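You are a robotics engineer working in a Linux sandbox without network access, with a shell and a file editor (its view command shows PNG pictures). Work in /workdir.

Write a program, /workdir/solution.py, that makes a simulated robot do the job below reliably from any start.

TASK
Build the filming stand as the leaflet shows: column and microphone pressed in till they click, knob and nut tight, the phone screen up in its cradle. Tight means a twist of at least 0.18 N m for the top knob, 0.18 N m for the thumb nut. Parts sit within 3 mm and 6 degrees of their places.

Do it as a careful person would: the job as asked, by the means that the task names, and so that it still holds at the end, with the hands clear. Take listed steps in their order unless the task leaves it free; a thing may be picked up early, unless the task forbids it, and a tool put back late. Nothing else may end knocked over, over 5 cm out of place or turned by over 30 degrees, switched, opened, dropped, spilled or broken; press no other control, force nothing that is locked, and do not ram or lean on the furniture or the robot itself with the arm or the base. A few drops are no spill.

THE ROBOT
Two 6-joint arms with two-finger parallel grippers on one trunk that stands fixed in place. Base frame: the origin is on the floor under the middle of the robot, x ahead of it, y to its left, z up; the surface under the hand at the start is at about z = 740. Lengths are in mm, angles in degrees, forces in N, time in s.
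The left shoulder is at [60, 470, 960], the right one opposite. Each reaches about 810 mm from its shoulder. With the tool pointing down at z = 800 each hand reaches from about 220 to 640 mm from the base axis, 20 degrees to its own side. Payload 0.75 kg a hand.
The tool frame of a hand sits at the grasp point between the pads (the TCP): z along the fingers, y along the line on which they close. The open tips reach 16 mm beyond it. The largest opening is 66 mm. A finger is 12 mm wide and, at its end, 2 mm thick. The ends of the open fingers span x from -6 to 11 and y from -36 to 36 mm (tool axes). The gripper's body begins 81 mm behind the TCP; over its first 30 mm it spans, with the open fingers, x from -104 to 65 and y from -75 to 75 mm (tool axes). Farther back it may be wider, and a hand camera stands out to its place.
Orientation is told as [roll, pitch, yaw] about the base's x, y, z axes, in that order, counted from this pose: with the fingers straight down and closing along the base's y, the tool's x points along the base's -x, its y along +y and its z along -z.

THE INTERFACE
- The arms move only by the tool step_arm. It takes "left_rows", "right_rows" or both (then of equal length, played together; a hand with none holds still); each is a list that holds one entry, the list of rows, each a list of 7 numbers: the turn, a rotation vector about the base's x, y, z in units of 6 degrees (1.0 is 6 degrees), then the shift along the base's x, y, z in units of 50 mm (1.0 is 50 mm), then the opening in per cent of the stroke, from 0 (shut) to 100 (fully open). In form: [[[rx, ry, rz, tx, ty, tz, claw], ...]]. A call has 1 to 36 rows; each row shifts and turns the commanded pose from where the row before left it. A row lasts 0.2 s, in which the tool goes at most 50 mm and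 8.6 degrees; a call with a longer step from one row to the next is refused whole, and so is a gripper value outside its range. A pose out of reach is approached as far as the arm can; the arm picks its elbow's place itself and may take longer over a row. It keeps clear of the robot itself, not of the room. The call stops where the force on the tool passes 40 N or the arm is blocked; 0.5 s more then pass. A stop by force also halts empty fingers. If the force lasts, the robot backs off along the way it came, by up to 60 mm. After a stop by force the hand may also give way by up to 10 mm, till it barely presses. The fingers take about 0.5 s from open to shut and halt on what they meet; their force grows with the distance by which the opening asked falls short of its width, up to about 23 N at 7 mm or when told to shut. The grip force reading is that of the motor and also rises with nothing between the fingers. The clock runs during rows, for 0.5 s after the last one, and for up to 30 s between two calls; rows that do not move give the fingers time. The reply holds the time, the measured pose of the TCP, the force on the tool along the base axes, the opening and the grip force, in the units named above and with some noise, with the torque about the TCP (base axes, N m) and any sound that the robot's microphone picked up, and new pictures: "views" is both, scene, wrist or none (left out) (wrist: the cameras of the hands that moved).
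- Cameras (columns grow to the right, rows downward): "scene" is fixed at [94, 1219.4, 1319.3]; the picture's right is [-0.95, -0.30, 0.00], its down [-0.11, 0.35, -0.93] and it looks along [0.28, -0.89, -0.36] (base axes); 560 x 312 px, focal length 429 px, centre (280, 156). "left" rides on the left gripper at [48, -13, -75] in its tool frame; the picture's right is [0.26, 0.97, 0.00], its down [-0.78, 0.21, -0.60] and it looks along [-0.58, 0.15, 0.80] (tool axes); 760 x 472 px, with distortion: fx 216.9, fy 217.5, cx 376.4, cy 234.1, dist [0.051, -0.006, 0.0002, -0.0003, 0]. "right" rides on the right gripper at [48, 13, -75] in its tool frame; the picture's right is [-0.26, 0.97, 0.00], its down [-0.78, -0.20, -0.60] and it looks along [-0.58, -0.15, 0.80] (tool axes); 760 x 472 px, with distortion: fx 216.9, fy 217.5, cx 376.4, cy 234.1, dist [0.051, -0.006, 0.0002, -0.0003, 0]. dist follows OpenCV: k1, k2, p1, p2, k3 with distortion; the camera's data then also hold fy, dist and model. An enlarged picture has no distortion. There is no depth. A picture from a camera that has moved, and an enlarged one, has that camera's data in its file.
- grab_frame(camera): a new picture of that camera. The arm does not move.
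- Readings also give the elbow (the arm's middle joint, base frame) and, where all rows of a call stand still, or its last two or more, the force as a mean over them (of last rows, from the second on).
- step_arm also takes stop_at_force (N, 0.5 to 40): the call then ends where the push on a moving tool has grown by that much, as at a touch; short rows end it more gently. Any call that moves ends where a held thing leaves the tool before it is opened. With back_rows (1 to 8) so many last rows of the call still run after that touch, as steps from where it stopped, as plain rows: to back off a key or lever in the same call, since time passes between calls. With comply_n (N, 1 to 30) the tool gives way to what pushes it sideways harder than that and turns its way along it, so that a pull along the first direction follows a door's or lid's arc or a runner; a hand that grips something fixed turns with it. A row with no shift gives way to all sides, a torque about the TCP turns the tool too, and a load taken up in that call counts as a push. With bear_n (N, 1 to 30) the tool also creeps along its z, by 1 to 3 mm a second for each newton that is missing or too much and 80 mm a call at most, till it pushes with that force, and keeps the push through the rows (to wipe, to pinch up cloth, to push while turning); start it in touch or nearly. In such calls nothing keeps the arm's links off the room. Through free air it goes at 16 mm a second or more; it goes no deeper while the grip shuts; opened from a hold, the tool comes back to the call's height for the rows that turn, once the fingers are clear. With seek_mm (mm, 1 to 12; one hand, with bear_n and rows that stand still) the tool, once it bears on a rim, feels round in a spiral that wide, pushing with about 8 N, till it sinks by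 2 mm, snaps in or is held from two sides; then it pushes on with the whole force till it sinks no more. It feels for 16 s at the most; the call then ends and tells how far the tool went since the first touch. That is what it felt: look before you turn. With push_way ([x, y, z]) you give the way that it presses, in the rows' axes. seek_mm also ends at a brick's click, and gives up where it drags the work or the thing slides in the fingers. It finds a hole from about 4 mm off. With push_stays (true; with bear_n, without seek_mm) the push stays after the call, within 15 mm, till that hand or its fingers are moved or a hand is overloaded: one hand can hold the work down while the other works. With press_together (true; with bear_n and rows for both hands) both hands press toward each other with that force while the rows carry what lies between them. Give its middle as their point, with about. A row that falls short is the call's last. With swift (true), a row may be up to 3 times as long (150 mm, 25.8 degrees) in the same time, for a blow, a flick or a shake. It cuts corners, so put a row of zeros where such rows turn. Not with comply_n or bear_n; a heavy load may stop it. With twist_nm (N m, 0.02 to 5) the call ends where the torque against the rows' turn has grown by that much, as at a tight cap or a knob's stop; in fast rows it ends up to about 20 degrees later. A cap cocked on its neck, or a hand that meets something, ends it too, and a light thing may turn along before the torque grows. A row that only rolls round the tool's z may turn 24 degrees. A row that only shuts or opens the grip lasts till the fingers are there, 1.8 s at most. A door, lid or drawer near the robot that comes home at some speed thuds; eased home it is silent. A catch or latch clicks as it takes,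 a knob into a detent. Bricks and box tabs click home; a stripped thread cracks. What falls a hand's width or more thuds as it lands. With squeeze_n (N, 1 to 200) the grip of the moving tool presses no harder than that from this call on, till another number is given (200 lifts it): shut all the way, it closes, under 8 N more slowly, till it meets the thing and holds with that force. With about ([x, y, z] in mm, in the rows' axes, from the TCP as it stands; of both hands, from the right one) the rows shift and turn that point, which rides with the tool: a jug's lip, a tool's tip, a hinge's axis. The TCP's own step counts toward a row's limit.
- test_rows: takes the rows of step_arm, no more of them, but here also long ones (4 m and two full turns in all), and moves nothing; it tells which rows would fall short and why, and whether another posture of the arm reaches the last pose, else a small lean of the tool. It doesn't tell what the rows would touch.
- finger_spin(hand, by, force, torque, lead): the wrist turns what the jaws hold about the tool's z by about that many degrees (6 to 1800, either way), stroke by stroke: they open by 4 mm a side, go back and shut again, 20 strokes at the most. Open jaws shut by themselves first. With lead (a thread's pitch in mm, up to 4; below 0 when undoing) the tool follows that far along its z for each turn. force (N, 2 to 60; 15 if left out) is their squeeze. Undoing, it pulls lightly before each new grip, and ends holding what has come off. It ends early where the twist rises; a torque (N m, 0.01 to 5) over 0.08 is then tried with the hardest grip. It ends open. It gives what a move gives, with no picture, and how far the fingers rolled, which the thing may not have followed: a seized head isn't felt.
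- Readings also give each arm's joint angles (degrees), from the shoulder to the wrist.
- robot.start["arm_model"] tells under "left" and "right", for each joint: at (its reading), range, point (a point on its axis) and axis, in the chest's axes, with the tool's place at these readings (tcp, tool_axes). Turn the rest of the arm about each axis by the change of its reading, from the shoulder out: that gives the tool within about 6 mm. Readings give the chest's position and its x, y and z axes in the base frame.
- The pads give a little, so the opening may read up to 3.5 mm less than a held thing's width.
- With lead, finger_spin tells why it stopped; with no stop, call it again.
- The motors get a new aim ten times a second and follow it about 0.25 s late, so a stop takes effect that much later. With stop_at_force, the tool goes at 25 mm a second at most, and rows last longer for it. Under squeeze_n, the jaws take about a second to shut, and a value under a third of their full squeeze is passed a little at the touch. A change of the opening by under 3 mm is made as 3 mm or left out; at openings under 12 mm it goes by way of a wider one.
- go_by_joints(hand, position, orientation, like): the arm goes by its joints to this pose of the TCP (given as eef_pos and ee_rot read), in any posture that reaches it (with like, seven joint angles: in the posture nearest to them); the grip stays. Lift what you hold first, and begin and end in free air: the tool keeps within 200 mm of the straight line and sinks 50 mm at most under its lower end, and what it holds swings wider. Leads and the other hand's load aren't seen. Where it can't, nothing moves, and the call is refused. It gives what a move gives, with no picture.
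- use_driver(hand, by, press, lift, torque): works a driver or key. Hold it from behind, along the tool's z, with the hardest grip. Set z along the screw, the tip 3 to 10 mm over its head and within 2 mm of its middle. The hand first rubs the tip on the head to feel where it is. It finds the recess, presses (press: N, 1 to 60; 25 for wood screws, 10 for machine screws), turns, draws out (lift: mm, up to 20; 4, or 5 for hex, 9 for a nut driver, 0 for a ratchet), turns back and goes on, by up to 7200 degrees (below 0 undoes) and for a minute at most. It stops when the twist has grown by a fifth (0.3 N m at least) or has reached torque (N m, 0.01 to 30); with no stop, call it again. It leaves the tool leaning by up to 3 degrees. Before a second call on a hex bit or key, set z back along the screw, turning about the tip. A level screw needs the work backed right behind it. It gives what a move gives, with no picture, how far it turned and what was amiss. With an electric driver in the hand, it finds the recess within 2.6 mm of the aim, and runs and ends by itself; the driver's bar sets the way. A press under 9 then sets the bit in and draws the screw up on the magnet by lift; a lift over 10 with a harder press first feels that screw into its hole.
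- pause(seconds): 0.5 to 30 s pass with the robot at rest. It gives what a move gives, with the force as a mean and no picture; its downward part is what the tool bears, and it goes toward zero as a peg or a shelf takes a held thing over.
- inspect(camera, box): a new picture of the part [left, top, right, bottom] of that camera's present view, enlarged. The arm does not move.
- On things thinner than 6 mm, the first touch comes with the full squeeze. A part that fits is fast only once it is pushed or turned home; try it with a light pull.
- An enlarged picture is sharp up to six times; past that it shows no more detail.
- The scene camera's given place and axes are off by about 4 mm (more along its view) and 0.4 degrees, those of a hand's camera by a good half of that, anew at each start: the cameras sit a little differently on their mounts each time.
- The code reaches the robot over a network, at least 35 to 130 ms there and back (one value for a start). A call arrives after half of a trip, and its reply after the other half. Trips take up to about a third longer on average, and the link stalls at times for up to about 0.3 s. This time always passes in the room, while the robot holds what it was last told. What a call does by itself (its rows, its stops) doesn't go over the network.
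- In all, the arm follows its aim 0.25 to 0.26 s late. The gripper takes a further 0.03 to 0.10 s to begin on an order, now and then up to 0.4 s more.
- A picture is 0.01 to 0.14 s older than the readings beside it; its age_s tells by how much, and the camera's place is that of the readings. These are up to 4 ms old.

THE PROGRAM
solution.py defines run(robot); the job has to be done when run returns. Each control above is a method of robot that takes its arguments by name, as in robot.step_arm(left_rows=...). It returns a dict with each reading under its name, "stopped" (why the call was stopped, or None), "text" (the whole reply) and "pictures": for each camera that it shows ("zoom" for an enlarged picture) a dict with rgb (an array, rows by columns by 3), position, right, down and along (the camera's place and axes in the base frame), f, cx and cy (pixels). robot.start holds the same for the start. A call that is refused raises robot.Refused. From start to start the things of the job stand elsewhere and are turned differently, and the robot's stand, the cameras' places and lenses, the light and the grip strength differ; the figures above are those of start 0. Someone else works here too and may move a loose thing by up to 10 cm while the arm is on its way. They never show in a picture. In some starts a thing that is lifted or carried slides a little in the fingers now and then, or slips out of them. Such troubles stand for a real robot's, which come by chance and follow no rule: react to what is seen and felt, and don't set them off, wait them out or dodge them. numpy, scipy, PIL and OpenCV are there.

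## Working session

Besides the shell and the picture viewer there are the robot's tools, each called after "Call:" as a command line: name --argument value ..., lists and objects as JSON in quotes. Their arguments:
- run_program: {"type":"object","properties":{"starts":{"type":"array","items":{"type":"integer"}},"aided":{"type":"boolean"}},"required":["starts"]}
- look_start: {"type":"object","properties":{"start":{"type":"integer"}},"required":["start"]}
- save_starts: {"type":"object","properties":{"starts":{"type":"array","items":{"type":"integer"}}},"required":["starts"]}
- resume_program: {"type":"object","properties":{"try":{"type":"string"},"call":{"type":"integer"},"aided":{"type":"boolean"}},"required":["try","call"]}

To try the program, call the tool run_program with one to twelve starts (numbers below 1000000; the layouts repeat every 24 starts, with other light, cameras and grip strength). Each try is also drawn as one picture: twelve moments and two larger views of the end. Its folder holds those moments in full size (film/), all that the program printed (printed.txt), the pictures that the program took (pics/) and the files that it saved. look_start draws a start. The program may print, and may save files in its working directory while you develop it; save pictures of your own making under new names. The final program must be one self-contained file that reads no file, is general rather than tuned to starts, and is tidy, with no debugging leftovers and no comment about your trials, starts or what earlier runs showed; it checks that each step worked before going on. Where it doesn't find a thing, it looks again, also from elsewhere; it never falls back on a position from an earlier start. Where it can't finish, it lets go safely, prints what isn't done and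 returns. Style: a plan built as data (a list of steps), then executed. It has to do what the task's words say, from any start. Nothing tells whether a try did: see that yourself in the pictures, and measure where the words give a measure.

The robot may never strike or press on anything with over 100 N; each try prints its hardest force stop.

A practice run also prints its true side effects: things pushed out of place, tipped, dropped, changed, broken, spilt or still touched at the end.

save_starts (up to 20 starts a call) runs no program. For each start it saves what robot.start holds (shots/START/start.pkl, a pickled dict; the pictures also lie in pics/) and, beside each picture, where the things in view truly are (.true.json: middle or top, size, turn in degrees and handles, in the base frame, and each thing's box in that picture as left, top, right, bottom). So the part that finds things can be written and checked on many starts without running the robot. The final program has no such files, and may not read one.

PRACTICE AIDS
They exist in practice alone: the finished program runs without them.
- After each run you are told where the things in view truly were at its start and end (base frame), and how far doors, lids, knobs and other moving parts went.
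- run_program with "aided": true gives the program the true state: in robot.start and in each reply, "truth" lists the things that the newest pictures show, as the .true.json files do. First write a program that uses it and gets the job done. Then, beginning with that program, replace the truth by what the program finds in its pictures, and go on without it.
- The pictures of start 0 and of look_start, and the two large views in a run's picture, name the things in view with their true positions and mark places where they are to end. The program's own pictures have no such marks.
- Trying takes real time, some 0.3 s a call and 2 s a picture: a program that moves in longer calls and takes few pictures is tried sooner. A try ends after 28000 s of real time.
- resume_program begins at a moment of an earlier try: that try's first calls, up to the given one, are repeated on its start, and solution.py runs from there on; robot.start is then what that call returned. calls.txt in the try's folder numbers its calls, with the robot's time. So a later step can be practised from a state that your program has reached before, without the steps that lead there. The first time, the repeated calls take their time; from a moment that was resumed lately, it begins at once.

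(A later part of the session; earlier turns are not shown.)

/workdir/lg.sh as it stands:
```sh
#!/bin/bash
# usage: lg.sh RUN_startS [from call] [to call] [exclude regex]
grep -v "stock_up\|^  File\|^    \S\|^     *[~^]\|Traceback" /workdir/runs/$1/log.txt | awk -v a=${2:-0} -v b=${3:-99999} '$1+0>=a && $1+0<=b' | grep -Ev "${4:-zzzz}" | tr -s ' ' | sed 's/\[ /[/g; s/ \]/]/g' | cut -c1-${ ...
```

```bash
cd /workdir && ls -d */ ; ls tries 2>/dev/null | tail -20; for s in 0 2 6; do echo == $s; W=170 ./lg.sh 031_start$s 0 99999 | grep -E "TURN|stroke|screw|TROUBLE|GAUGE \[" | cut -c1-170 | head -150; done
```

```text
__pycache__/
dev/
old/
pics/
runs/
shots/
src/
start0/
== 0
 407 668 TROUBLE the left arm can't reach that far
 408 669 TROUBLE the left arm can't reach that far
 537 897 stroke 0.08 [-2.8 -4.4 0.4] [0.8 0.1 0.6 0.2 -0.4 0.] [-0.5 0.6 1.3] 30.70
 544 904 TURN r51u az5 c17 75 l45^ az-10 c0 [-22. 20. 22.] 7.06
 564 944 stroke 0.13 [-4.5 -7.5 -1.8] [-2.5 -0. -0.1 0. 0.3 -0.1] [-1. 2.7 24.4] 51.70
 567 954 stroke 0.10 [-4.2 -7. -0.8] [-0.7 -0.9 -1. 0.2 0. -0.5] [-1. 1.8 23.] 51.70
 571 965 stroke 0.17 [-2.1 -5.5 -0.1] [2.1 -0.8 0.7 0.1 -0.4 -0.4] [-1.4 2.9 24.7] 30.20
 573 970 screw 6.25 0.04 0
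 575 976 stroke 0.14 [-0.6 -3.8 -3.4] [2.4 -0.9 -0.8 0.2 -0.2 -0.7] [-1.6 2.1 23.9] 30.90
 577 982 screw 5.99 0.01 0
 579 988 stroke 0.16 [-0.1 -3.3 0.] [2.5 -0.9 0.7 0. -0.6 -0.4] [-1.8 2.1 24.6] 30.90
 581 994 screw 5.73 0.02 0
 583 999 stroke 0.16 [0.5 -1.9 -1.] [2.2 -1.1 -0.2 0. -0.4 -0.5] [-3. 4.1 24.1] 30.70
 585 1005 screw 5.47 0.01 0
 587 1010 stroke 0.14 [4.5 -0.1 -1.9] [3.1 -1.3 0.6 0. -0.8 -0.2] [-2.6 2.9 24.5] 30.00
 589 1016 screw 5.20 -0.01 0
 591 1022 stroke 0.16 [3.2 -2. 0.] [3.5 -1.4 0.3 0.2 -0.9 -0.3] [-2.1 3.6 23.9] 30.10
 593 1027 screw 4.94 0.01 0
 595 1033 stroke 0.15 [-0.1 -3.5 -2.3] [2.9 -1.3 -0.4 0.5 -0.4 -0.6] [-1.6 2.2 23.7] 30.40
 597 1039 screw 4.68 0.00 0
 599 1044 stroke 0.16 [2.5 -1.7 -3.] [3. -1.5 -0.9 0.2 -0.6 -0.2] [-1.8 3.2 24.2] 30.90
 601 1050 screw 4.42 0.01 0
 603 1056 stroke 0.16 [-1.9 -3.8 -2.] [3. -1.4 0. 0.3 -0.5 -0.5] [-1.3 2.2 23.1] 30.90
 607 1061 screw 3.82 0.00 0
 609 1068 stroke 0.17 [-1.4 -5. -1.2] [1.9 -0.9 -0.3 0.2 -0.3 -0.4] [-1.7 2.9 23.8] 30.50
 611 1073 screw 3.56 0.01 0
 613 1079 stroke 0.14 [1.4 -1.2 -1.4] [3.6 -0.7 1.3 0.5 -0.7 -0.7] [-1.3 2.3 24.6] 30.10
 615 1084 screw 3.30 -0.01 0
 617 1090 stroke 0.17 [0. -3.6 -0.2] [2.8 -1. -0. 0.1 -0.4 -0.4] [-0.7 1.7 24.7] 30.00
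 619 1096 screw 3.04 0.01 0
 621 1101 stroke 0.14 [2.8 -2.1 -2.3] [3.5 -0.9 0.3 0.5 -0.5 -0.4] [-1.8 1.9 24.1] 30.20
 623 1107 screw 2.78 -0.02 0
 625 1112 stroke 0.07 [3.4 1.3 0.1] [1.9 -1.2 -0. 0.5 -0.4 -0.5] [0.3 2.2 23.8] 30.40
 627 1118 screw 2.52 -0.08 0
 629 1124 stroke 0.16 [2.7 -1.3 -4.2] [2.1 -0.9 0.1 0.8 -0.6 -0.3] [-1.5 1.9 23.7] 30.70
 631 1129 screw 2.26 0.00 0
 633 1135 stroke 0.20 [0.2 -2.6 0.1] [3. -0.9 1.4 0.3 -0.9 -0.2] [-2.2 1.8 22.8] 30.90
 635 1140 screw 2.00 0.04 0
 637 1146 stroke 0.16 [0. -2.8 -0.4] [2.5 -0.9 -0.2 0.2 -0.5 -0.4] [-1.7 2.2 24.1] 30.90
 639 1152 screw 1.74 0.00 0
 641 1158 stroke 0.20 [2.8 0. -0.4] [2.7 -1.1 -0.3 0.4 -0.6 -0.2] [-2.2 2.7 23.6] 30.80
 645 1164 screw 1.35 0.05 0
 647 1170 stroke 0.16 [2.1 -2.6 -0.7] [1.3 -1.5 -0.5 0.6 -0.6 -0.5] [-1.5 2.3 25.] 30.20
 649 1176 screw 1.09 -0.00 0
 651 1182 stroke 0.16 [2.4 0. -0.7] [2.9 -0.9 0.4 0.7 -0.8 -0.5] [-1.4 2.8 23.8] 29.80
 653 1187 screw 0.83 0.00 0
 655 1193 stroke 0.12 [3.1 -0.6 -1.7] [2.6 -1.2 0.6 0.5 -1. -0.5] [-1.9 2. 22.6] 30.00
 657 1198 screw 0.57 -0.04 0
 659 1204 stroke 0.15 [1.5 -1.1 -1.5] [2.2 -1.4 -0.1 1. -0.7 -0.7] [-1.8 3.2 23.9] 30.20
 661 1210 screw 0.31 -0.01 0
 663 1216 stroke 0.16 [2.5 -1.5 -1.8] [2.7 -1.3 0.5 0.5 -0.8 -0.3] [-0.8 1.9 23.4] 30.70
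 665 1221 screw 0.05 0.00 0
 667 1227 stroke 0.11 [-1. -3.9 -1.7] [2.9 -1. 0.7 0.3 -0.6 -0.7] [-0.3 1.8 23.8] 30.90
 669 1232 screw -0.21 -0.05 0
 671 1238 stroke 0.16 [-0.8 -5.4 -0.6] [2.8 -0.9 -0.7 0.4 -0.5 -0.8] [-1.4 2.1 24.3] 30.70
 673 1244 screw -0.47 -0.00 0
 675 1250 stroke 0.13 [1.3 -1. -1.8] [2.6 -1.1 0.4 0.3 -0.6 -0.4] [-1.4 1.2 23.3] 30.20
 677 1255 screw -0.73 -0.03 0
 679 1261 stroke 0.19 [2.6 -0.8 -2.9] [3.4 -1.2 -0.5 0.3 -0.7 -0.3] [-1.1 2.2 23.9] 30.00
 681 1267 screw -0.99 0.03 0
 683 1273 stroke 0.22 [0.5 -2.6 -1.3] [2.8 -1.1 0.7 0.3 -0.6 -0.4] [-0.1 2.1 23.1] 30.00
 685 1279 screw -1.25 0.06 0
 687 1284 stroke 0.33 [0.9 -3.6 -1.5] [3. -1. -1.2 0. -0.2 -0.7] [-1.5 1.6 23.9] 30.00
 689 1290 screw -1.51 0.17 75
 691 1296 stroke 0.45 [-1.7 -6. 0.3] [-0. -0.9 0.5 -0.6 -0.5 0.1] [0.3 0.3 22.1] 30.70
 693 1302 screw -1.77 0.30 150
 695 1308 stroke 0.51 [-3. -6.3 0.3] [0.6 -0.9 1.4 -0.4 -0.4 -0.1] [-0.2 -0.3 23.] 30.70
 697 1313 screw -2.03 0.35 225
 699 1320 stroke 0.50 [-4.5 -7. -0.3] [0. -1. -0.5 -0.5 -0.1 -0.2] [1. -0.5 21.9] 30.70
 701 1325 screw -2.29 0.34 300
 709 1333 GAUGE [0.02 0.26 -0.18 0.29 0.02 0.01]
 767 1448 TROUBLE the lamp is not where it was
 919 1695 stroke 0.06 [-5.1 -5.1 -2.2] [-0.7 -0.3 1. 0.3 -0.1 -0.1] [0.6 0.4 1.] 25.10
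 926 1702 TURN l60u az-62 c84 50 r45^ az8 c0 [-22. -20. 22.] 7.93
 945 1742 stroke 0.10 [-5.9 3.9 0.2] [0.6 1.2 -0.8 -0.2 -0.2 -0.] [-0.5 -2.9 23.4] 36.00
 948 1751 stroke 0.12 [-7.3 3.8 -0.2] [1.5 1.8 -0.6 0. -0.3 0.1] [-1. -2.2 23.5] 36.00
 952 1761 stroke 0.09 [-8.1 4.3 0.3] [-0.5 -1.5 0.9 -0.3 -0.4 -0.2] [-0.9 -1.1 24.3] 25.10
 954 1766 screw 7.25 -0.01 0
 956 1770 stroke 0.10 [-7.5 4.4 0.] [-0.4 -1.1 -0.2 -0.3 -0.2 -0.3] [-0.6 -1.3 23.9] 24.20
 958 1776 screw 7.08 -0.00 0
 960 1780 stroke 0.11 [-3.5 1.3 0.7] [-0.3 -2. 0.7 -0.3 -0.6 -0.6] [-1. -1.3 23.7] 24.10
 962 1786 screw 6.90 0.01 0
 964 1790 stroke 0.10 [-7. 4. 1.6] [-0. -1.5 0. -0.4 -0.5 -0.3] [-0.5 -1.3 22.7] 25.10
 966 1796 screw 6.73 -0.00 0
 968 1800 stroke 0.07 [-8.1 5.9 -0.2] [-0. -1.9 -0.6 0.2 -0.5 -0.6] [-0.2 -0.7 23.2] 24.20
 970 1806 screw 6.56 -0.04 0
 972 1810 stroke 0.13 [-5.8 2.1 0.1] [-0.2 -1.7 -0.1 -0.5 -0.7 -0.3] [0.2 -1. 23.8] 24.90
 974 1816 screw 6.38 0.03 0
 976 1820 stroke 0.10 [-7.7 3.5 0.1] [-0.2 -1.4 -1.6 -0. -0.4 -0.4] [-0.6 -1.4 23.2] 24.80
 978 1825 screw 6.21 -0.01 0
 980 1830 stroke 0.10 [-9. 4.9 -1.6] [-0.3 -1.2 -0.5 -0.1 -0.4 -0.7] [-0.2 -1.6 22.9] 24.20
 982 1835 screw 6.04 -0.00 0
 984 1840 stroke 0.13 [-7.7 5.1 0.3] [-0.2 -1.3 1. -0.3 -0.6 -0.7] [-1.3 -1.8 23.3] 25.10
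 986 1845 screw 5.86 0.03 0
 988 1850 stroke 0.09 [-6.5 3.6 -0.2] [-0. -1.6 -0.6 -0.2 -0.7 -0.9] [-0.9 -2.1 24.6] 24.20
 990 1855 screw 5.69 -0.01 0
 992 1860 stroke 0.10 [-8.1 4.3 -0.1] [0.3 -1.7 -0.1 -0.3 -0.6 -0.7] [-0.4 -1.8 23.1] 24.90
 994 1865 screw 5.52 -0.01 0
 996 1870 stroke 0.10 [-5.6 4.7 0.] [-0.4 -1. 1.2 -0.4 -0.6 -0.6] [0. -2.5 23.1] 24.60
 998 1875 screw 5.34 0.00 0
1000 1880 stroke 0.11 [-3.8 0.4 0.6] [0.3 -1.8 -0. -0.3 -0.4 0.] [-0.7 -1.4 23.2] 24.20
1002 1885 screw 5.17 0.00 0
1004 1890 stroke 0.09 [-6.7 4.2 0.8] [-0.2 -1.4 -0.3 -0.1 -0.3 -0.4] [-0.7 -1.3 22.3] 25.10
1008 1895 screw 5.00 -0.01 0
1010 1901 stroke 0.08 [-8.1 4.8 -0.7] [-1.3 -1.3 0.7 -0. -0.9 -0.5] [2. 1.2 21.8] 24.20
1012 1906 screw 4.82 -0.02 0
1014 1911 stroke 0.09 [-4.8 1.4 0.6] [-0.6 -2.3 1. -0.3 -0.5 -0.1] [2.4 1.3 21.5] 25.10
1016 1916 screw 4.65 -0.01 0
1018 1921 stroke 0.13 [-5.7 2.5 0.8] [-1.1 -1.5 -0.6 -0.3 -0.6 -0.3] [0.3 -0.5 21.] 24.40
1020 1926 screw 4.47 0.03 0
1022 1931 stroke 0.12 [-5.9 2.9 0.1] [-0.6 -2.5 0.1 -0.4 -0.8 -0.4] [0.8 0.3 21.8] 24.20
1024 1936 screw 4.30 0.02 0
1026 1941 stroke 0.11 [-6.3 3.4 -0.5] [-0.9 -2. 0.2 -0.5 -0.7 -0.3] [1.3 0.1 21.7] 25.10
1028 1946 screw 4.13 0.00 0
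1030 1951 stroke 0.09 [-6.8 4.1 0.9] [-0.6 -2.2 -0.1 -0.3 -0.5 -0.8] [0.7 0.1 21.9] 24.20
1032 1956 screw 3.95 -0.01 0
1034 1961 stroke 0.07 [-4.9 2.5 -0.3] [-0.5 -2.6 -0.5 -0.4 -0.6 -0.6] [1.5 0.2 23.] 24.90
1036 1966 screw 3.78 -0.03 0
1038 1971 stroke 0.10 [-5.7 3.8 0.2] [-0.8 -2. 0.3 -0.4 -0.8 -0.6] [1.7 -1.3 21.] 24.50
1040 1976 screw 3.61 -0.00 0
1042 1981 stroke 0.08 [-7.3 3.5 0.3] [-0.6 -2.6 -0.1 -0.2 -0.5 -0.8] [0.7 -0.3 21.5] 24.50
1044 1986 screw 3.43 -0.02 0
1046 1991 stroke 0.11 [-7.5 4.4 -0.7] [-0.5 -2.7 -0.8 -0.4 -0.7 -0.9] [-0.2 -2. 22.1] 24.60
1048 1996 screw 3.26 0.01 0
1050 2001 stroke 0.13 [-6.1 3.3 -2.5] [-0.3 -3.6 -0.6 -0.2 -0.7 -1.] [1. 0.3 22.2] 24.10
1052 2006 screw 3.09 0.03 0
1054 2011 stroke 0.10 [-8.5 3.9 0.4] [-0.6 -2.6 0.2 -0.3 -0.6 -0.9] [-0.3 -0.3 21.9] 25.10
1056 2016 screw 2.91 -0.00 0
1058 2021 stroke 0.15 [-7.3 3.7 0.] [-0.4 -3.1 -0.3 -0.6 -0.6 -0.6] [-0.3 -0.4 22.4] 24.10
1060 2026 screw 2.74 0.05 0
1062 2031 stroke 0.12 [-6.3 3.3 -0.2] [-0.9 -2.8 -0.2 -0.3 -0.6 -0.6] [-0.4 -0.5 22.1] 25.10
1066 2036 screw 2.55 0.02 0
1068 2041 stroke 0.09 [-7.2 3.5 0.3] [-0.4 -2.3 0.2 0.1 -1.2 -0.9] [1.3 0.1 22.4] 24.40
1070 2046 screw 2.38 -0.01 0
1072 2051 stroke 0.11 [-5.4 1.5 -1.6] [-0.6 -2.1 -0.9 -0.3 -0.9 -1.] [-0.1 -0.3 22.4] 24.20
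1074 2056 screw 2.20 0.01 0
1076 2061 stroke 0.09 [-6.7 3. 0.1] [-0.6 -1.8 0.6 -0.5 -0.8 -0.6] [-0.1 -1. 22.7] 25.10
1078 2066 screw 2.03 -0.01 0
1080 2071 stroke 0.11 [-8. 5. -0.3] [-0.7 -2.1 -0. -0.5 -0.7 -0.9] [0. -1.5 22.3] 24.20
1082 2076 screw 1.85 0.00 0
1084 2081 stroke 0.10 [-3.4 1. 0.1] [-0.3 -2.6 0.8 -0.5 -0.8 -0.5] [0.7 -0.6 22.2] 25.10
1086 2086 screw 1.68 -0.00 0
1088 2091 stroke 0.08 [-6.9 4.3 -0.4] [-0.5 -1.7 -1. -0.4 -0.7 -0.9] [-1.2 -0.4 22.] 24.60
1090 2096 screw 1.51 -0.02 0
1092 2101 stroke 0.10 [-4.6 0.4 0.3] [-0.3 -2.4 0.2 -0.6 -0.9 -0.5] [0.1 -1.6 23.] 24.20
1094 2106 screw 1.33 -0.00 0
1096 2111 stroke 0.12 [-7.5 3.9 0.2] [-0.2 -2.4 -0.1 -0.4 -0.7 -0.9] [0.6 -0.6 22.1] 25.10
1098 2116 screw 1.16 0.02 0
1100 2121 stroke 0.11 [-8.9 5. -0.6] [-0.5 -2.4 -1.4 -0.1 -0.8 -1.] [0.1 -1.4 22.2] 24.20
1102 2126 screw 0.99 0.01 0
== 2
 366 613 stroke 0.01 [2.2 2.8 2.1] [0.5 0.8 0.8 0.5 -0.3 -0.1] [-0.5 0.1 0.5] 30.00
 373 620 TURN l35u az-94 c31 105 r45^ az9 c0 [-22. -20. 22.] 6.79
 392 660 stroke 0.08 [-5.9 4.4 -2.3] [-0.6 0.3 -1.7 0.4 0.1 -0.2] [0.9 1.7 21.] 51.10
 395 671 stroke 0.09 [-5.2 3.4 -2.1] [0.4 0.9 -2. 0.6 0.1 -0.1] [0.6 1.1 21.9] 51.10
 399 684 stroke 0.13 [-5.4 2.9 0.6] [1.9 0.8 0.3 0. 0.3 -0.1] [0.1 -0.4 21.7] 30.30
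 401 690 screw 6.04 0.03 0
 403 695 stroke 0.13 [-2. 0.4 0.9] [1.6 0.3 -0.4 -0. 0.4 0.7] [0.1 -0.1 21.4] 30.30
 405 701 screw 5.68 0.02 0
 407 707 stroke 0.14 [-3.5 0.4 0.1] [1.8 1. -0.8 -0. 0.5 1.1] [0.3 0.6 22.7] 30.70
 409 713 screw 5.31 0.01 0
 411 719 stroke 0.14 [-4.6 3.6 0.6] [2. 2. 0.5 0.1 0.6 0.8] [-0.1 0.1 22.8] 31.10
 413 725 screw 4.95 0.01 0
 415 732 stroke 0.10 [-3.8 2.7 0.1] [1.9 1.8 1. 0. 0.4 1.] [0.2 0.4 23.] 31.10
 417 738 screw 4.58 -0.02 0
 419 744 stroke 0.12 [-2.3 1.9 0.1] [1.9 1.5 -1.5 0.2 0.5 0.7] [1.1 -0.2 22.9] 30.70
 423 750 screw 3.95 -0.00 0
 425 757 stroke 0.12 [-4.9 2.1 0.5] [1.8 1.4 -0.9 0. -0.3 -0.3] [-2. -0.7 22.2] 30.30
 427 764 screw 3.59 -0.01 0
 429 770 stroke 0.12 [-2.2 0.6 -0.4] [2.1 0.7 -0.6 -0.1 0.5 0.9] [-0.9 0.4 22.7] 30.00
 431 776 screw 3.22 -0.00 0
 433 782 stroke 0.18 [-3.8 1.7 0.5] [2.5 2.1 1.4 -0.1 0.7 1.1] [0.7 -0.3 22.5] 29.60
 435 788 screw 2.86 0.06 0
 437 795 stroke 0.09 [-2.5 2.3 1.3] [2.6 1.6 0.2 0.1 0.7 0.9] [-1. -1.2 22.2] 30.00
 439 801 screw 2.49 -0.03 0
 441 808 stroke 0.11 [-4. 2.3 0.] [2.9 1.6 -0.4 0. 0.6 0.7] [-0.1 -1.1 22.7] 30.30
 443 814 screw 2.13 -0.01 0
 445 820 stroke 0.11 [-2.8 1.5 0.] [2.5 1.3 -0.3 0. 0.5 0.6] [-1. 0.2 22.8] 30.70
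 449 826 screw 1.70 -0.01 0
 451 833 stroke -0.00 [-1.8 0.8 -0.7] [1.7 1.2 0.2 0.1 -0.3 -0.3] [0.4 -0.5 23.1] 30.70
 453 839 screw 1.34 -0.12 0
 455 846 stroke 0.14 [-5. 2.6 -0.2] [2.3 1.1 -1.1 0.1 0.3 0.4] [0. -1.2 22.4] 31.10
 457 852 screw 0.98 0.02 0
 459 858 stroke 0.11 [-2.7 0.9 0.1] [2.1 0.8 0.1 -0.2 0.4 0.8] [-0.8 -1.6 23.4] 31.10
 461 864 screw 0.61 -0.00 0
 463 871 stroke 0.13 [-2.9 2. 0.] [2.1 1.6 0.3 -0.1 0.2 0.7] [-0.4 -0.4 23.6] 30.70
 465 877 screw 0.25 0.01 0
 467 883 stroke 0.15 [-3.2 1.9 0.4] [2.1 1.4 -0.4 -0.1 0.4 0.8] [-0.9 -1.1 21.7] 30.30
 469 889 screw -0.12 0.03 0
 471 896 stroke 0.13 [-4.9 3.8 0.3] [2.3 1.3 0.4 0.1 0.5 1.] [-0.8 -0.3 23.2] 30.00
 473 902 screw -0.48 0.01 0
 475 908 stroke 0.12 [-2.3 1.9 0.3] [2.1 1. 0.5 -0.1 0.6 0.8] [-0.8 -0.8 23.] 29.60
 477 914 screw -0.85 0.01 0
 479 921 stroke 0.18 [-6.5 4.9 0.1] [2.8 2.1 -0. 0.2 0.3 0.6] [-0.2 -0.2 23.2] 30.00
 481 927 screw -1.21 0.06 0
 483 933 stroke 0.40 [-2.7 1.8 0.7] [2.2 0.6 -0.8 -0.1 0.7 1.4] [-0.9 -0.2 23.5] 30.70
 485 939 screw -1.58 0.29 105
 487 946 stroke 0.50 [-4.7 2.4 0.5] [2.7 2.2 0.2 0.1 1.1 2.] [0.1 -0.3 22.4] 30.70
 489 952 screw -1.94 0.38 210
 491 958 stroke 0.52 [-4.8 2.3 0.8] [2.7 1.7 -0. 0.2 1.3 1.9] [0. 0.3 22.6] 30.70
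 493 964 screw -2.31 0.40 315
 502 972 GAUGE [-0.9 0.22 1.35 0.17 0.3 -0.43]
 502 972 TROUBLE the knob is not down on its seat
 542 1060 TURN l45u az-97 c24 75 r45^ az9 c0 [-22. -20. 22.] -0.20
 561 1099 stroke 0.11 [-5. 2.3 -1.1] [-0.8 1. 0.4 -0.2 -0.2 -0.1] [0.7 -0.4 21.2] 51.80
 564 1109 stroke 0.13 [-5.1 2.9 0.6] [0.4 1.1 -0.1 0.1 0.1 -0.1] [0.8 0.8 21.1] 51.80
 568 1121 stroke 0.55 [-5.5 2.6 0.2] [0.4 -0.7 0. -0. 0.7 1.1] [0.8 1.4 21.7] 31.10
 570 1126 screw -0.46 0.43 75
 572 1132 stroke 0.56 [-4.5 1.1 0.] [0.4 -0.1 -0.3 0. 0.9 1.2] [0.6 0.9 21.7] 31.10
 574 1138 screw -0.72 0.44 150
 576 1144 stroke 0.49 [-5.4 2.2 0.7] [0.8 1.2 -0.7 0.2 0.9 1.1] [0.6 0.7 22.5] 31.10
 578 1149 screw -0.98 0.37 225
 580 1155 stroke 0.50 [-5.9 1. 0.2] [0.7 -0. -0.2 -0.2 0.8 1.1] [0.3 0.6 22.] 31.10
 582 1161 screw -1.24 0.38 300
 590 1169 GAUGE [0.02 -0.01 -0.28 0.43 -0.05 0.02]
 689 1363 TROUBLE the right arm was stopped (stopped in row 4 (right hand): the held thing left the tool; the commanded pose is now the measured one)
 797 1549 stroke 0.15 [-5.9 -8.6 -1.7] [-0.7 -0.1 0.7 0.2 -0. 0.2] [4.1 -1.3 -0.6] 25.20
 804 1556 TURN l40u az-77 c56 75 r45^ az8 c0 [-22. -20. 22.] 7.67
 824 1596 stroke 0.09 [-7.2 3.6 -1.3] [-0. 1.6 1.2 0. -0. 0.4] [3.2 4.7 21.8] 45.10
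 827 1604 stroke 0.10 [-6.3 3.9 -2.5] [0.4 0.7 -1.1 0. -0.1 0.2] [1.2 3.2 23.] 45.10
 831 1614 stroke 0.12 [-4.8 2.1 0.1] [-1.2 -1. 0.5 -0.2 -0.3 -0.1] [1.9 2.5 22.6] 24.80
 833 1619 screw 6.82 0.02 0
 835 1624 stroke 0.10 [-7.3 4.4 0.2] [-0.1 -1.4 -0.3 0.3 -0.2 -0.5] [3.2 2.1 21.] 24.40
 837 1628 screw 6.56 -0.00 0
 839 1634 stroke 0.09 [-4.6 2.3 1.] [-0.5 -1.1 -0.3 -0.1 -0.4 -0.2] [1.1 1.6 21.7] 24.10
 841 1638 screw 6.30 -0.01 0
 843 1644 stroke 0.08 [-4.7 2.2 0.7] [-0.3 -1.3 1.8 -0.4 -0.5 0.1] [1.3 0.9 22.5] 24.10
 845 1648 screw 6.04 -0.01 0
 847 1653 stroke 0.05 [-5. 2.1 0.9] [-0.8 -1.1 -1.3 0.1 -0.5 -0.7] [2.4 1. 21.8] 24.10
 849 1658 screw 5.77 -0.04 0
 851 1663 stroke 0.12 [-5.1 2.2 -0.8] [-0.9 -0.8 -0.4 0.1 -0.6 -0.4] [1. 1. 21.9] 24.10
 853 1668 screw 5.51 0.03 0
 855 1674 stroke 0.09 [-4.8 2.2 0.] [-0.9 -0.9 -0. -0.1 -0.4 -0.2] [0.7 1.4 22.] 24.40
 857 1678 screw 5.25 0.00 0
 859 1684 stroke 0.09 [-6.7 5.1 0.3] [-0.4 -1.2 -0.1 -0. -0.5 -0.6] [1. 0.6 22.2] 24.40
 861 1689 screw 4.99 0.00 0
 863 1694 stroke 0.09 [-6.2 3.6 -0.7] [-0.5 -1.8 -1. 0.1 -0.4 -0.6] [0.5 -0.4 22.4] 24.80
 867 1699 screw 5.00 -0.00 0
 869 1704 stroke 0.08 [-8. 2.7 0.2] [-0.1 -1. -0.9 0. -0.3 0.] [1.2 0.5 22.8] 24.80
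 871 1709 screw 4.74 -0.01 0
 873 1714 stroke 0.14 [-4.5 2.8 0.1] [0.3 -2. -0.7 -0.1 -0.4 -0.] [0.7 0.4 21.6] 25.20
 875 1718 screw 4.48 0.05 0
 877 1723 stroke 0.10 [-6.6 3.4 -0.6] [0.1 -0.7 -0.3 -0.2 -0.4 0.2] [0.3 0.2 21.6] 24.80
 879 1728 screw 4.22 0.01 0
 881 1733 stroke 0.12 [-7.7 4.2 -1.] [0.4 -0.8 -0. 0. -0.3 -0.4] [0.8 -0.5 22.8] 24.80
 883 1738 screw 3.96 0.03 0
 885 1743 stroke 0.11 [-5. 2.5 0.7] [-0.1 -0.8 -0.3 -0.3 -0.3 0.] [0.8 -0.2 23.4] 24.40
 887 1748 screw 3.70 0.02 0
 889 1752 stroke 0.12 [-6.8 3.9 0.4] [0.1 -0.8 0.1 -0.2 -0.3 0.] [0.8 0.7 21.7] 24.10
 891 1757 screw 3.44 0.02 0
 893 1762 stroke 0.11 [-6. 3.1 -0.1] [-0.1 -0.2 -0.5 0. -0.1 0.] [-0.3 0.7 22.4] 24.10
 895 1767 screw 3.18 0.01 0
 897 1772 stroke 0.11 [-2.9 0.2 -0.2] [-0.2 -0.7 0.1 -0.3 -0.4 0.2] [-0.7 0.4 23.2] 24.10
 899 1776 screw 2.92 0.01 0
 901 1781 stroke 0.09 [-6.6 4. 0.2] [0.3 -0.4 0.3 -0.3 -0.4 0.] [1.1 0.8 23.1] 24.10
 905 1786 screw 2.73 -0.00 0
 907 1791 stroke 0.09 [-3.1 1. -0.6] [-0. -0.2 -0.8 -0.2 -0.7 -0.4] [-0.1 0.1 23.1] 24.10
 909 1796 screw 2.47 -0.01 0
 911 1801 stroke 0.09 [-4.7 1. -0.7] [0.7 -0.1 -0.1 -0.1 -0.5 0.1] [0.5 -0.4 23.6] 24.40
 913 1806 screw 2.21 -0.01 0
 915 1811 stroke 0.10 [-6. 2.6 0.5] [0.7 -0.1 -0.1 -0.2 -0.6 -0.2] [0.3 0.1 21.9] 24.10
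 917 1816 screw 1.95 0.01 0
 919 1821 stroke 0.13 [-5.6 3. 0.5] [0.7 -0.7 -0.8 -0.2 -0.5 0.1] [-0.5 0.7 22.7] 24.10
 921 1826 screw 1.69 0.03 0
 923 1831 stroke 0.07 [-6. 3.5 -0.5] [0.6 -0.9 0.6 -0.2 -0.6 -0.3] [-0.7 -0.4 23.] 24.10
 925 1836 screw 1.43 -0.03 0
 927 1841 stroke 0.11 [-3.9 1.2 0.5] [0.8 -0.8 -0.3 -0.2 -0.6 -0.1] [0.6 -0.4 22.2] 24.10
 929 1846 screw 1.17 0.02 0
 931 1851 stroke 0.05 [1.3 -1.7 -0.1] [0.5 -0.8 0.2 -0.2 -0.5 0.1] [-0.2 -0.9 22.8] 24.10
 933 1855 screw 0.91 -0.05 0
 935 1861 stroke 0.12 [-5.6 3.6 -0.3] [0.3 0.2 0. -0.2 -0.5 -0.1] [-0.6 0.1 22.6] 24.10
 937 1866 screw 0.65 0.02 0
 939 1871 stroke 0.11 [-5.7 2.5 0.2] [0.7 -0.1 -0. -0.4 -0.6 0.2] [0. -0.3 22.8] 24.10
 941 1875 screw 0.39 0.02 0
 943 1880 stroke 0.09 [-5.8 3.1 0.5] [0.4 -0.1 0.2 -0.3 -0.6 -0.1] [-1.1 -0.1 23.] 24.10
 945 1885 screw 0.13 -0.01 0
 947 1891 stroke 0.25 [-5.3 2.2 0.7] [0.7 -0.6 -0.7 0. -0.3 -0.1] [-0.6 -1. 23.5] 24.10
 949 1895 screw -0.13 0.15 75
 951 1901 stroke 0.35 [-4.3 2.1 -0.4] [0.5 0.2 -0.7 -0.6 0.2 0.8] [-0.6 -0.3 22.7] 24.80
 953 1906 screw -0.39 0.25 150
 955 1911 stroke 0.35 [-7.1 3.3 0.5] [1. -1.2 -0.7 -0.3 0.4 0.5] [-0.1 0.4 22.6] 24.80
 957 1915 screw -0.65 0.25 225
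 959 1921 stroke 0.38 [-6.6 3.4 -0.1] [0.7 -0.8 -0.6 -0.4 0.3 0.6] [0. 0.2 22.7] 24.80
 961 1926 screw -0.91 0.28 300
 970 1934 GAUGE [0.46 0.18 0.07 0.46 -0.61 -0.1]
== 6
 369 643 stroke 0.05 [-2. -3.4 -1.3] [0.2 -0.3 0.8 0.4 -0.2 0.1] [-0.6 0.8 0.5] 29.70
 376 650 TURN l50u az-94 c30 105 r45^ az10 c3 [-22. 20. 22.] 7.04
 398 698 stroke 0.09 [-6.1 2.8 -0.3] [2.7 0.3 -0.1 -0.5 -1.4 -1.3] [-0.1 1.6 21.7] 51.00
 401 710 stroke 0.13 [-6.4 3.6 -1.6] [1.9 -0.4 -0.9 -0.4 -1.4 -1.7] [-0.4 0.9 23.5] 51.00
 405 724 stroke 0.13 [-3.6 2.3 -0.4] [1.1 -3.1 -0.1 -0.5 -1.3 -1.6] [0.7 -0.1 22.3] 29.70
 407 732 screw 6.47 0.01 0
 409 739 stroke 0.16 [-3.7 2.1 -0.1] [5.2 0.8 -0.2 -0.8 -0.3 -0.5] [-0.2 0.3 21.1] 29.80
 411 746 screw 6.11 0.03 0
 413 753 stroke 0.16 [0.7 -1.6 -0.4] [12.5 4.8 0.8 -1.3 -0.6 0.4] [-0.1 0.2 22.8] 29.70
 415 760 screw 5.74 0.03 0
 417 768 TROUBLE the left arm was stopped (stopped in row 27 (left hand): the held thing left the tool; the commanded pose is now the measured one)
 463 870 TURN r45u az0 c34 75 l30^ az-24 c7 [-22. 20. 22.] 5.13
 481 907 stroke 0.08 [-4.4 -5.9 -1.9] [-1.2 1. -0.1 0.2 0. 0.3] [2.4 -3.1 20.3] 51.80
 484 917 stroke 0.10 [-4.2 -5.4 -1.3] [-2. 1.5 -0.2 0.2 0.3 0.4] [2.4 -3.3 19.4] 51.80
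 488 927 stroke 0.15 [-3. -6.1 -0.2] [0.5 0. 0.1 0.1 0.1 0.4] [2. -4. 20.4] 30.10
 490 932 screw 4.72 0.04 0
 492 938 stroke 0.13 [0. -3. 0.4] [1.5 -0.2 0.5 0.1 0.1 0.5] [1.5 -2.6 20.5] 29.80
 494 943 screw 4.46 0.01 0
 496 949 stroke 0.09 [-0.7 -2.8 0.1] [1.6 0. 0.4 -0.1 0. 0.5] [1.1 -2.8 21.1] 29.70
 498 954 screw 4.20 -0.01 0
 500 960 stroke 0.08 [-0.9 -2.2 0.3] [1.2 0. 0.3 0. 0.2 0.6] [1. -2.6 21.8] 29.80
 502 965 screw 3.94 -0.02 0
 504 970 stroke 0.15 [-2.1 -5.1 -0.6] [0.7 0.1 -0.1 0.1 0.3 0.4] [1.9 -2. 20.6] 30.10
 506 976 screw 3.68 0.05 0
 508 981 stroke 0.13 [0.6 -3.6 0.4] [1. -0.1 0.9 0.3 0.2 0.5] [1.1 -1.8 22.7] 30.10
 510 986 screw 3.42 0.01 0
 512 992 stroke 0.09 [-0.7 -2.5 -0.4] [0.1 -0. 0.8 0.1 0.2 0.7] [0.7 -1.6 21.9] 30.40
 514 998 screw 3.16 -0.01 0
 516 1003 stroke 0.17 [-1.2 -3.3 -0.1] [0.2 0.2 1. 0.2 0.2 0.5] [0.5 -2.3 21.5] 30.40
 518 1008 screw 2.90 0.05 0
 520 1014 stroke 0.09 [-1.8 -4.4 0.1] [0.8 0.3 1. -0. 0.2 0.4] [0.8 -0.9 21.4] 30.80
 524 1020 screw 2.51 -0.01 0
 526 1026 stroke 0.13 [-0.7 -2.9 -0.1] [0.3 0.1 0.4 0.1 0.3 0.5] [0. -1.8 22.4] 30.90
 528 1031 screw 2.25 0.02 0
 530 1037 stroke 0.15 [-0.1 -3.3 -0.5] [0.9 -0.2 0.4 0.4 0.4 0.1] [0.2 -0.1 22.1] 30.90
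 532 1042 screw 1.99 0.03 0
 534 1048 stroke 0.13 [0.4 -2.9 0.6] [0.8 -0.2 1.1 -0.1 0.1 0.5] [0.6 -0.8 22.4] 30.90
 536 1054 screw 1.73 0.00 0
 538 1059 stroke 0.12 [-1.4 -3.9 0.5] [0.6 0.1 0.7 -0.4 0.1 0.5] [0.1 -0.2 22.3] 30.60
 540 1064 screw 1.46 -0.01 0
 542 1070 stroke 0.11 [-2.3 -4.4 0.3] [0.7 -0.1 0.1 0.3 0.4 0.2] [0. -0.3 22.] 30.10
 544 1075 screw 1.20 -0.01 0
 546 1081 stroke 0.10 [-2.4 -3.9 0.1] [1.4 0.3 0.6 -0.2 0.4 0.2] [0.2 -0.7 23.5] 29.80
 548 1086 screw 0.94 -0.03 0
 550 1092 stroke 0.15 [-2.8 -5. 0.9] [0.9 0.2 -0.3 0. 0.4 0.4] [0.2 0.2 21.3] 29.70
 552 1097 screw 0.68 0.03 0
 554 1103 stroke 0.14 [-2.3 -4.7 -0.7] [0.9 -0. 1. -0.2 0.3 0.5] [-0.2 -0.1 22.6] 29.80
 556 1108 screw 0.42 0.02 0
 558 1114 stroke 0.11 [-2.4 -5. 1.1] [1.1 -0. 1.1 -0.1 0.1 0.3] [-0.2 -0.8 22.2] 30.10
 560 1119 screw 0.16 -0.01 0
 562 1125 stroke 0.13 [-1.9 -4.9 0.7] [0.8 0.4 0.2 0.3 0.4 -0.] [0. -0.4 23.6] 30.10
 564 1130 screw -0.10 0.01 0
 566 1136 stroke 0.13 [-1.2 -2.7 0.2] [1.1 0.3 0.7 0. 0.2 0.6] [-0.6 -0.3 22.5] 30.40
 568 1142 screw -0.36 0.01 0
 570 1148 stroke 0.10 [-1.1 -4.8 0.6] [1.1 0.1 0.4 0. 0.1 0.2] [-0.4 0.7 22.8] 30.80
 572 1153 screw -0.62 -0.02 0
 574 1158 stroke 0.15 [0.5 -3.3 0.] [1. -0. -0.1 0. 0.3 0.5] [-0.9 -0.6 23.5] 30.80
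 576 1164 screw -0.88 0.03 0
 578 1169 stroke 0.23 [-0.9 -3.7 0.7] [1. 0.1 0.7 -0.2 0.4 0.8] [-0.8 0.1 23.] 30.90
 580 1174 screw -1.14 0.10 75
 582 1180 stroke 0.35 [-3.1 -5.5 0.] [1.1 0.4 0.6 -0.4 0.3 0.5] [0. -1. 21.8] 29.80
 584 1185 screw -1.40 0.23 150
 586 1191 stroke 0.24 [-0.7 -4.6 0.] [1.5 0.3 0.4 -0.2 0.4 0.4] [-0.3 0. 23.4] 30.80
 588 1196 screw -1.66 0.12 225
 590 1201 stroke 0.34 [-2.7 -5.5 -0.5] [-0.5 0.4 -0.9 -0.2 0.5 0.8] [-1. -0.5 22.1] 30.80
 592 1207 screw -1.92 0.22 300
 600 1215 GAUGE [0. -0.06 0.01 0.07 0.17 -0.]
 611 1241 TROUBLE the right arm was stopped (stopped in row 7 (right hand): the held thing left the tool; the commanded pose is now the measured one)
 808 1592 stroke 0.05 [5.6 4.4 0.3] [0.1 -0.1 -2. 0.1 0.3 -0.2] [1.4 -1.5 -0.8] 24.90
 815 1599 TURN r55u az8 c76 75 l30^ az-7 c5 [-22. -20. 22.] 7.94
 834 1640 stroke 0.11 [-4.5 -4.3 -0.5] [-1.4 -0.1 -3.3 -0.3 0.3 0.2] [0.1 -1.9 19.7] 35.90
 837 1651 stroke 0.09 [-4.7 -5.3 -0.1] [-0.8 -0.5 -2.8 -0.1 0.2 -0.1] [0.6 -1.8 21.] 35.90
 841 1662 stroke 0.13 [-5.5 -5.6 1.] [0.2 -0.8 -0.3 0.2 0.1 -0.4] [1.4 -2.5 21.7] 25.10
 843 1668 screw 7.23 0.02 0
 845 1674 stroke 0.08 [-4. -6.5 1.3] [0.7 -0.1 0.7 0.4 -0.1 -0.5] [2.6 -2.7 19.7] 24.90
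 847 1680 screw 6.97 -0.03 0
 849 1685 stroke 0.09 [-4.1 -5.5 -0.6] [1. 0.5 0. 0.5 0.1 -0.7] [2. -1.7 21.4] 24.10
 851 1691 screw 6.71 -0.00 0
 853 1697 stroke 0.14 [-4. -5.9 1.3] [-0.1 1. -0.4 0.3 -0. -0.2] [1. -1.4 21.1] 24.00
 855 1703 screw 6.45 0.04 0
 857 1708 stroke 0.12 [-4.5 -5.2 0.1] [-0.5 1.4 -0.2 0.1 0.4 -0.] [1.3 -0.8 20.8] 24.10
 859 1714 screw 6.19 0.01 0
 861 1720 stroke 0.17 [-3.5 -5.1 1.] [-1.6 1.5 0.9 0.4 0.2 0.1] [0.3 -0.2 20.9] 24.10
 863 1726 screw 5.93 0.06 0
 865 1731 stroke 0.12 [-3.4 -4.8 1.4] [-1.5 1.5 0.8 0.2 0.2 0.4] [0.6 -2.5 21.5] 24.00
 867 1737 screw 5.67 0.00 0
 869 1742 stroke 0.15 [-3.2 -4. 0.7] [-1.6 1. -0.8 0.3 0.2 0.6] [1.7 -0.5 21.5] 24.10
 871 1748 screw 5.41 0.03 0
 873 1754 stroke 0.15 [-3. -3.7 0.9] [-1.6 0.5 -0.3 0.1 0.5 0.4] [0.9 -0.8 21.6] 24.10
 877 1760 screw 5.37 0.03 0
 879 1766 stroke 0.12 [-5.7 -6.1 1.1] [-1.1 -0.9 0.4 -0.1 0.5 0.4] [0.3 -0.7 20.8] 24.10
 881 1772 screw 5.10 -0.00 0
 883 1778 stroke 0.09 [-3. -4.3 0.9] [-0.1 -2.4 -0.5 -0.3 0.3 0.8] [1.2 -0.9 21.5] 24.00
 885 1784 screw 4.84 -0.03 0
 887 1790 stroke 0.09 [-1.9 -4. 1.2] [0.1 -2.7 0.1 -0.1 0.3 0.5] [0.1 -1.1 21.1] 24.00
 889 1796 screw 4.58 -0.03 0
 891 1802 stroke 0.06 [-1.3 -2.1 1.1] [-0.2 -2.8 0. -0.2 0.4 0.6] [0.4 -2.3 21.7] 24.00
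 893 1808 screw 4.32 -0.06 0
 895 1814 stroke -0.01 [0.3 -1.1 1.7] [0.3 -2.8 -0.4 -0.2 0.5 0.3] [0.5 -1.6 21.2] 24.00
 897 1820 screw 4.06 -0.13 0
 899 1826 stroke 0.10 [-0.2 -3.5 3.] [0.4 -3. 0.3 -0. 0.2 0.6] [0.6 -2.4 20.6] 24.00
 901 1832 screw 3.80 -0.01 0
 903 1838 stroke 0.10 [-2.6 -4.2 0.8] [-0.3 -3. 0. -0.2 0.4 0.4] [0.5 -0.8 21.2] 24.00
 905 1844 screw 3.54 -0.01 0
 907 1850 stroke 0.11 [-2.7 -5.1 0.9] [-0.1 -2.9 -0.2 -0.1 0.4 0.2] [0.4 -1. 20.8] 24.00
 909 1856 screw 3.28 0.00 0
 911 1862 stroke 0.07 [-3.4 -5.4 1.7] [0.2 -2.8 0.1 -0.1 0.3 0.1] [0.6 0.3 21.1] 24.00
 915 1868 screw 3.27 -0.03 0
 917 1874 stroke 0.11 [-2.5 -2.9 0.7] [0.7 -1.9 0.2 -0. 0.4 0.4] [0.2 -2.1 21.2] 24.00
 919 1880 screw 3.01 0.00 0
 921 1886 stroke 0.14 [-2.6 -4.3 0.8] [-0.4 -1.6 -0.2 -0.2 0.4 0.4] [0.3 -0.3 21.6] 24.00
 923 1892 screw 2.75 0.03 0
 925 1898 stroke 0.13 [-3.2 -4.3 2.4] [-0.9 -1.7 0.2 -0.3 0.5 0.6] [0.1 -1.2 21.2] 24.10
 927 1904 screw 2.49 0.02 0
 929 1910 stroke 0.08 [-3.6 -4.8 2.7] [-0.4 -1.4 1.7 -0.2 0.5 0.8] [1. -2. 20.9] 24.00
 931 1915 screw 2.23 -0.03 0
 933 1921 stroke 0.12 [-3.3 -4.7 1.3] [-1.1 -1.7 0.3 -0.3 0.3 1.] [0.1 -1.2 21.4] 24.10
 935 1927 screw 1.97 0.01 0
 937 1933 stroke 0.08 [-2.5 -4.5 1.9] [-0.8 -1.4 0. -0.3 0.4 0.9] [0.3 -0.9 21.5] 24.10
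 939 1939 screw 1.71 -0.03 0
 941 1945 stroke 0.15 [-3.7 -4.3 1.4] [-0.3 -1.5 0.3 -0.1 0.4 0.6] [-0.1 -0.6 21.2] 24.00
 943 1951 screw 1.45 0.04 0
 945 1957 stroke 0.15 [-3.3 -4.6 0.1] [-0.7 -1.7 -0.3 -0.3 0.6 0.8] [0.3 -0.6 22.2] 24.10
 947 1963 screw 1.19 0.03 0
 949 1969 stroke 0.10 [-1.9 -3.6 2.2] [-0.2 -1.9 0.5 -0. 0.2 0.6] [-0.2 -0.7 21.1] 24.00
 951 1975 screw 0.93 -0.01 0
 953 1981 stroke 0.09 [-5.1 -6. 2.3] [-0.8 -1.5 0.4 -0.3 0.4 0.4] [-0.2 -0.3 21.5] 24.10
 955 1986 screw 0.67 -0.02 0
 957 1992 stroke 0.11 [-4. -5.9 0.9] [-0.1 -1.3 -0.1 -0.3 0.4 0.8] [-0.4 -0.5 22.1] 24.10
 959 1998 screw 0.41 -0.00 0
 961 2004 stroke 0.14 [-3.4 -5.5 1.3] [-0.7 -1.7 -1. -0.3 0.6 0.7] [0.5 -1. 22.1] 25.10
 963 2010 screw 0.15 0.03 0
 965 2016 stroke 0.31 [-3.2 -5.6 0.1] [-0.6 -1.5 -0.5 -0.8 0.4 1.2] [-0.3 0.4 20.9] 25.10
 967 2022 screw -0.11 0.20 75
 969 2028 stroke 0.32 [-3. -5. 1.4] [-0.5 -1.8 -0.5 -0.7 0.3 1.2] [-0.6 -0.5 21.3] 25.10
 971 2034 screw -0.37 0.21 150
 973 2040 stroke 0.31 [-2.7 -5.7 2.2] [-1.2 -1.4 -0.4 -0.7 0.6 1.3] [0. 0.7 21.9] 25.10
 975 2046 screw -0.64 0.20 225
 977 2052 stroke 0.33 [-4.3 -6. 1.1] [-1.5 -1.7 -1.5 -0.8 0.5 1.5] [-1.2 0.5 21.5] 25.10
 979 2058 screw -0.90 0.22 300
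 987 2066 GAUGE [-0.17 0.24 0.3 -0.07 -0.04 -0.]
 991 2074 TROUBLE the left arm was stopped (stopped in row 7 (left hand): the arm was blocked; the commanded pose is now the measured one)
1000 2092 TROUBLE the cradle is not between the fingers
```

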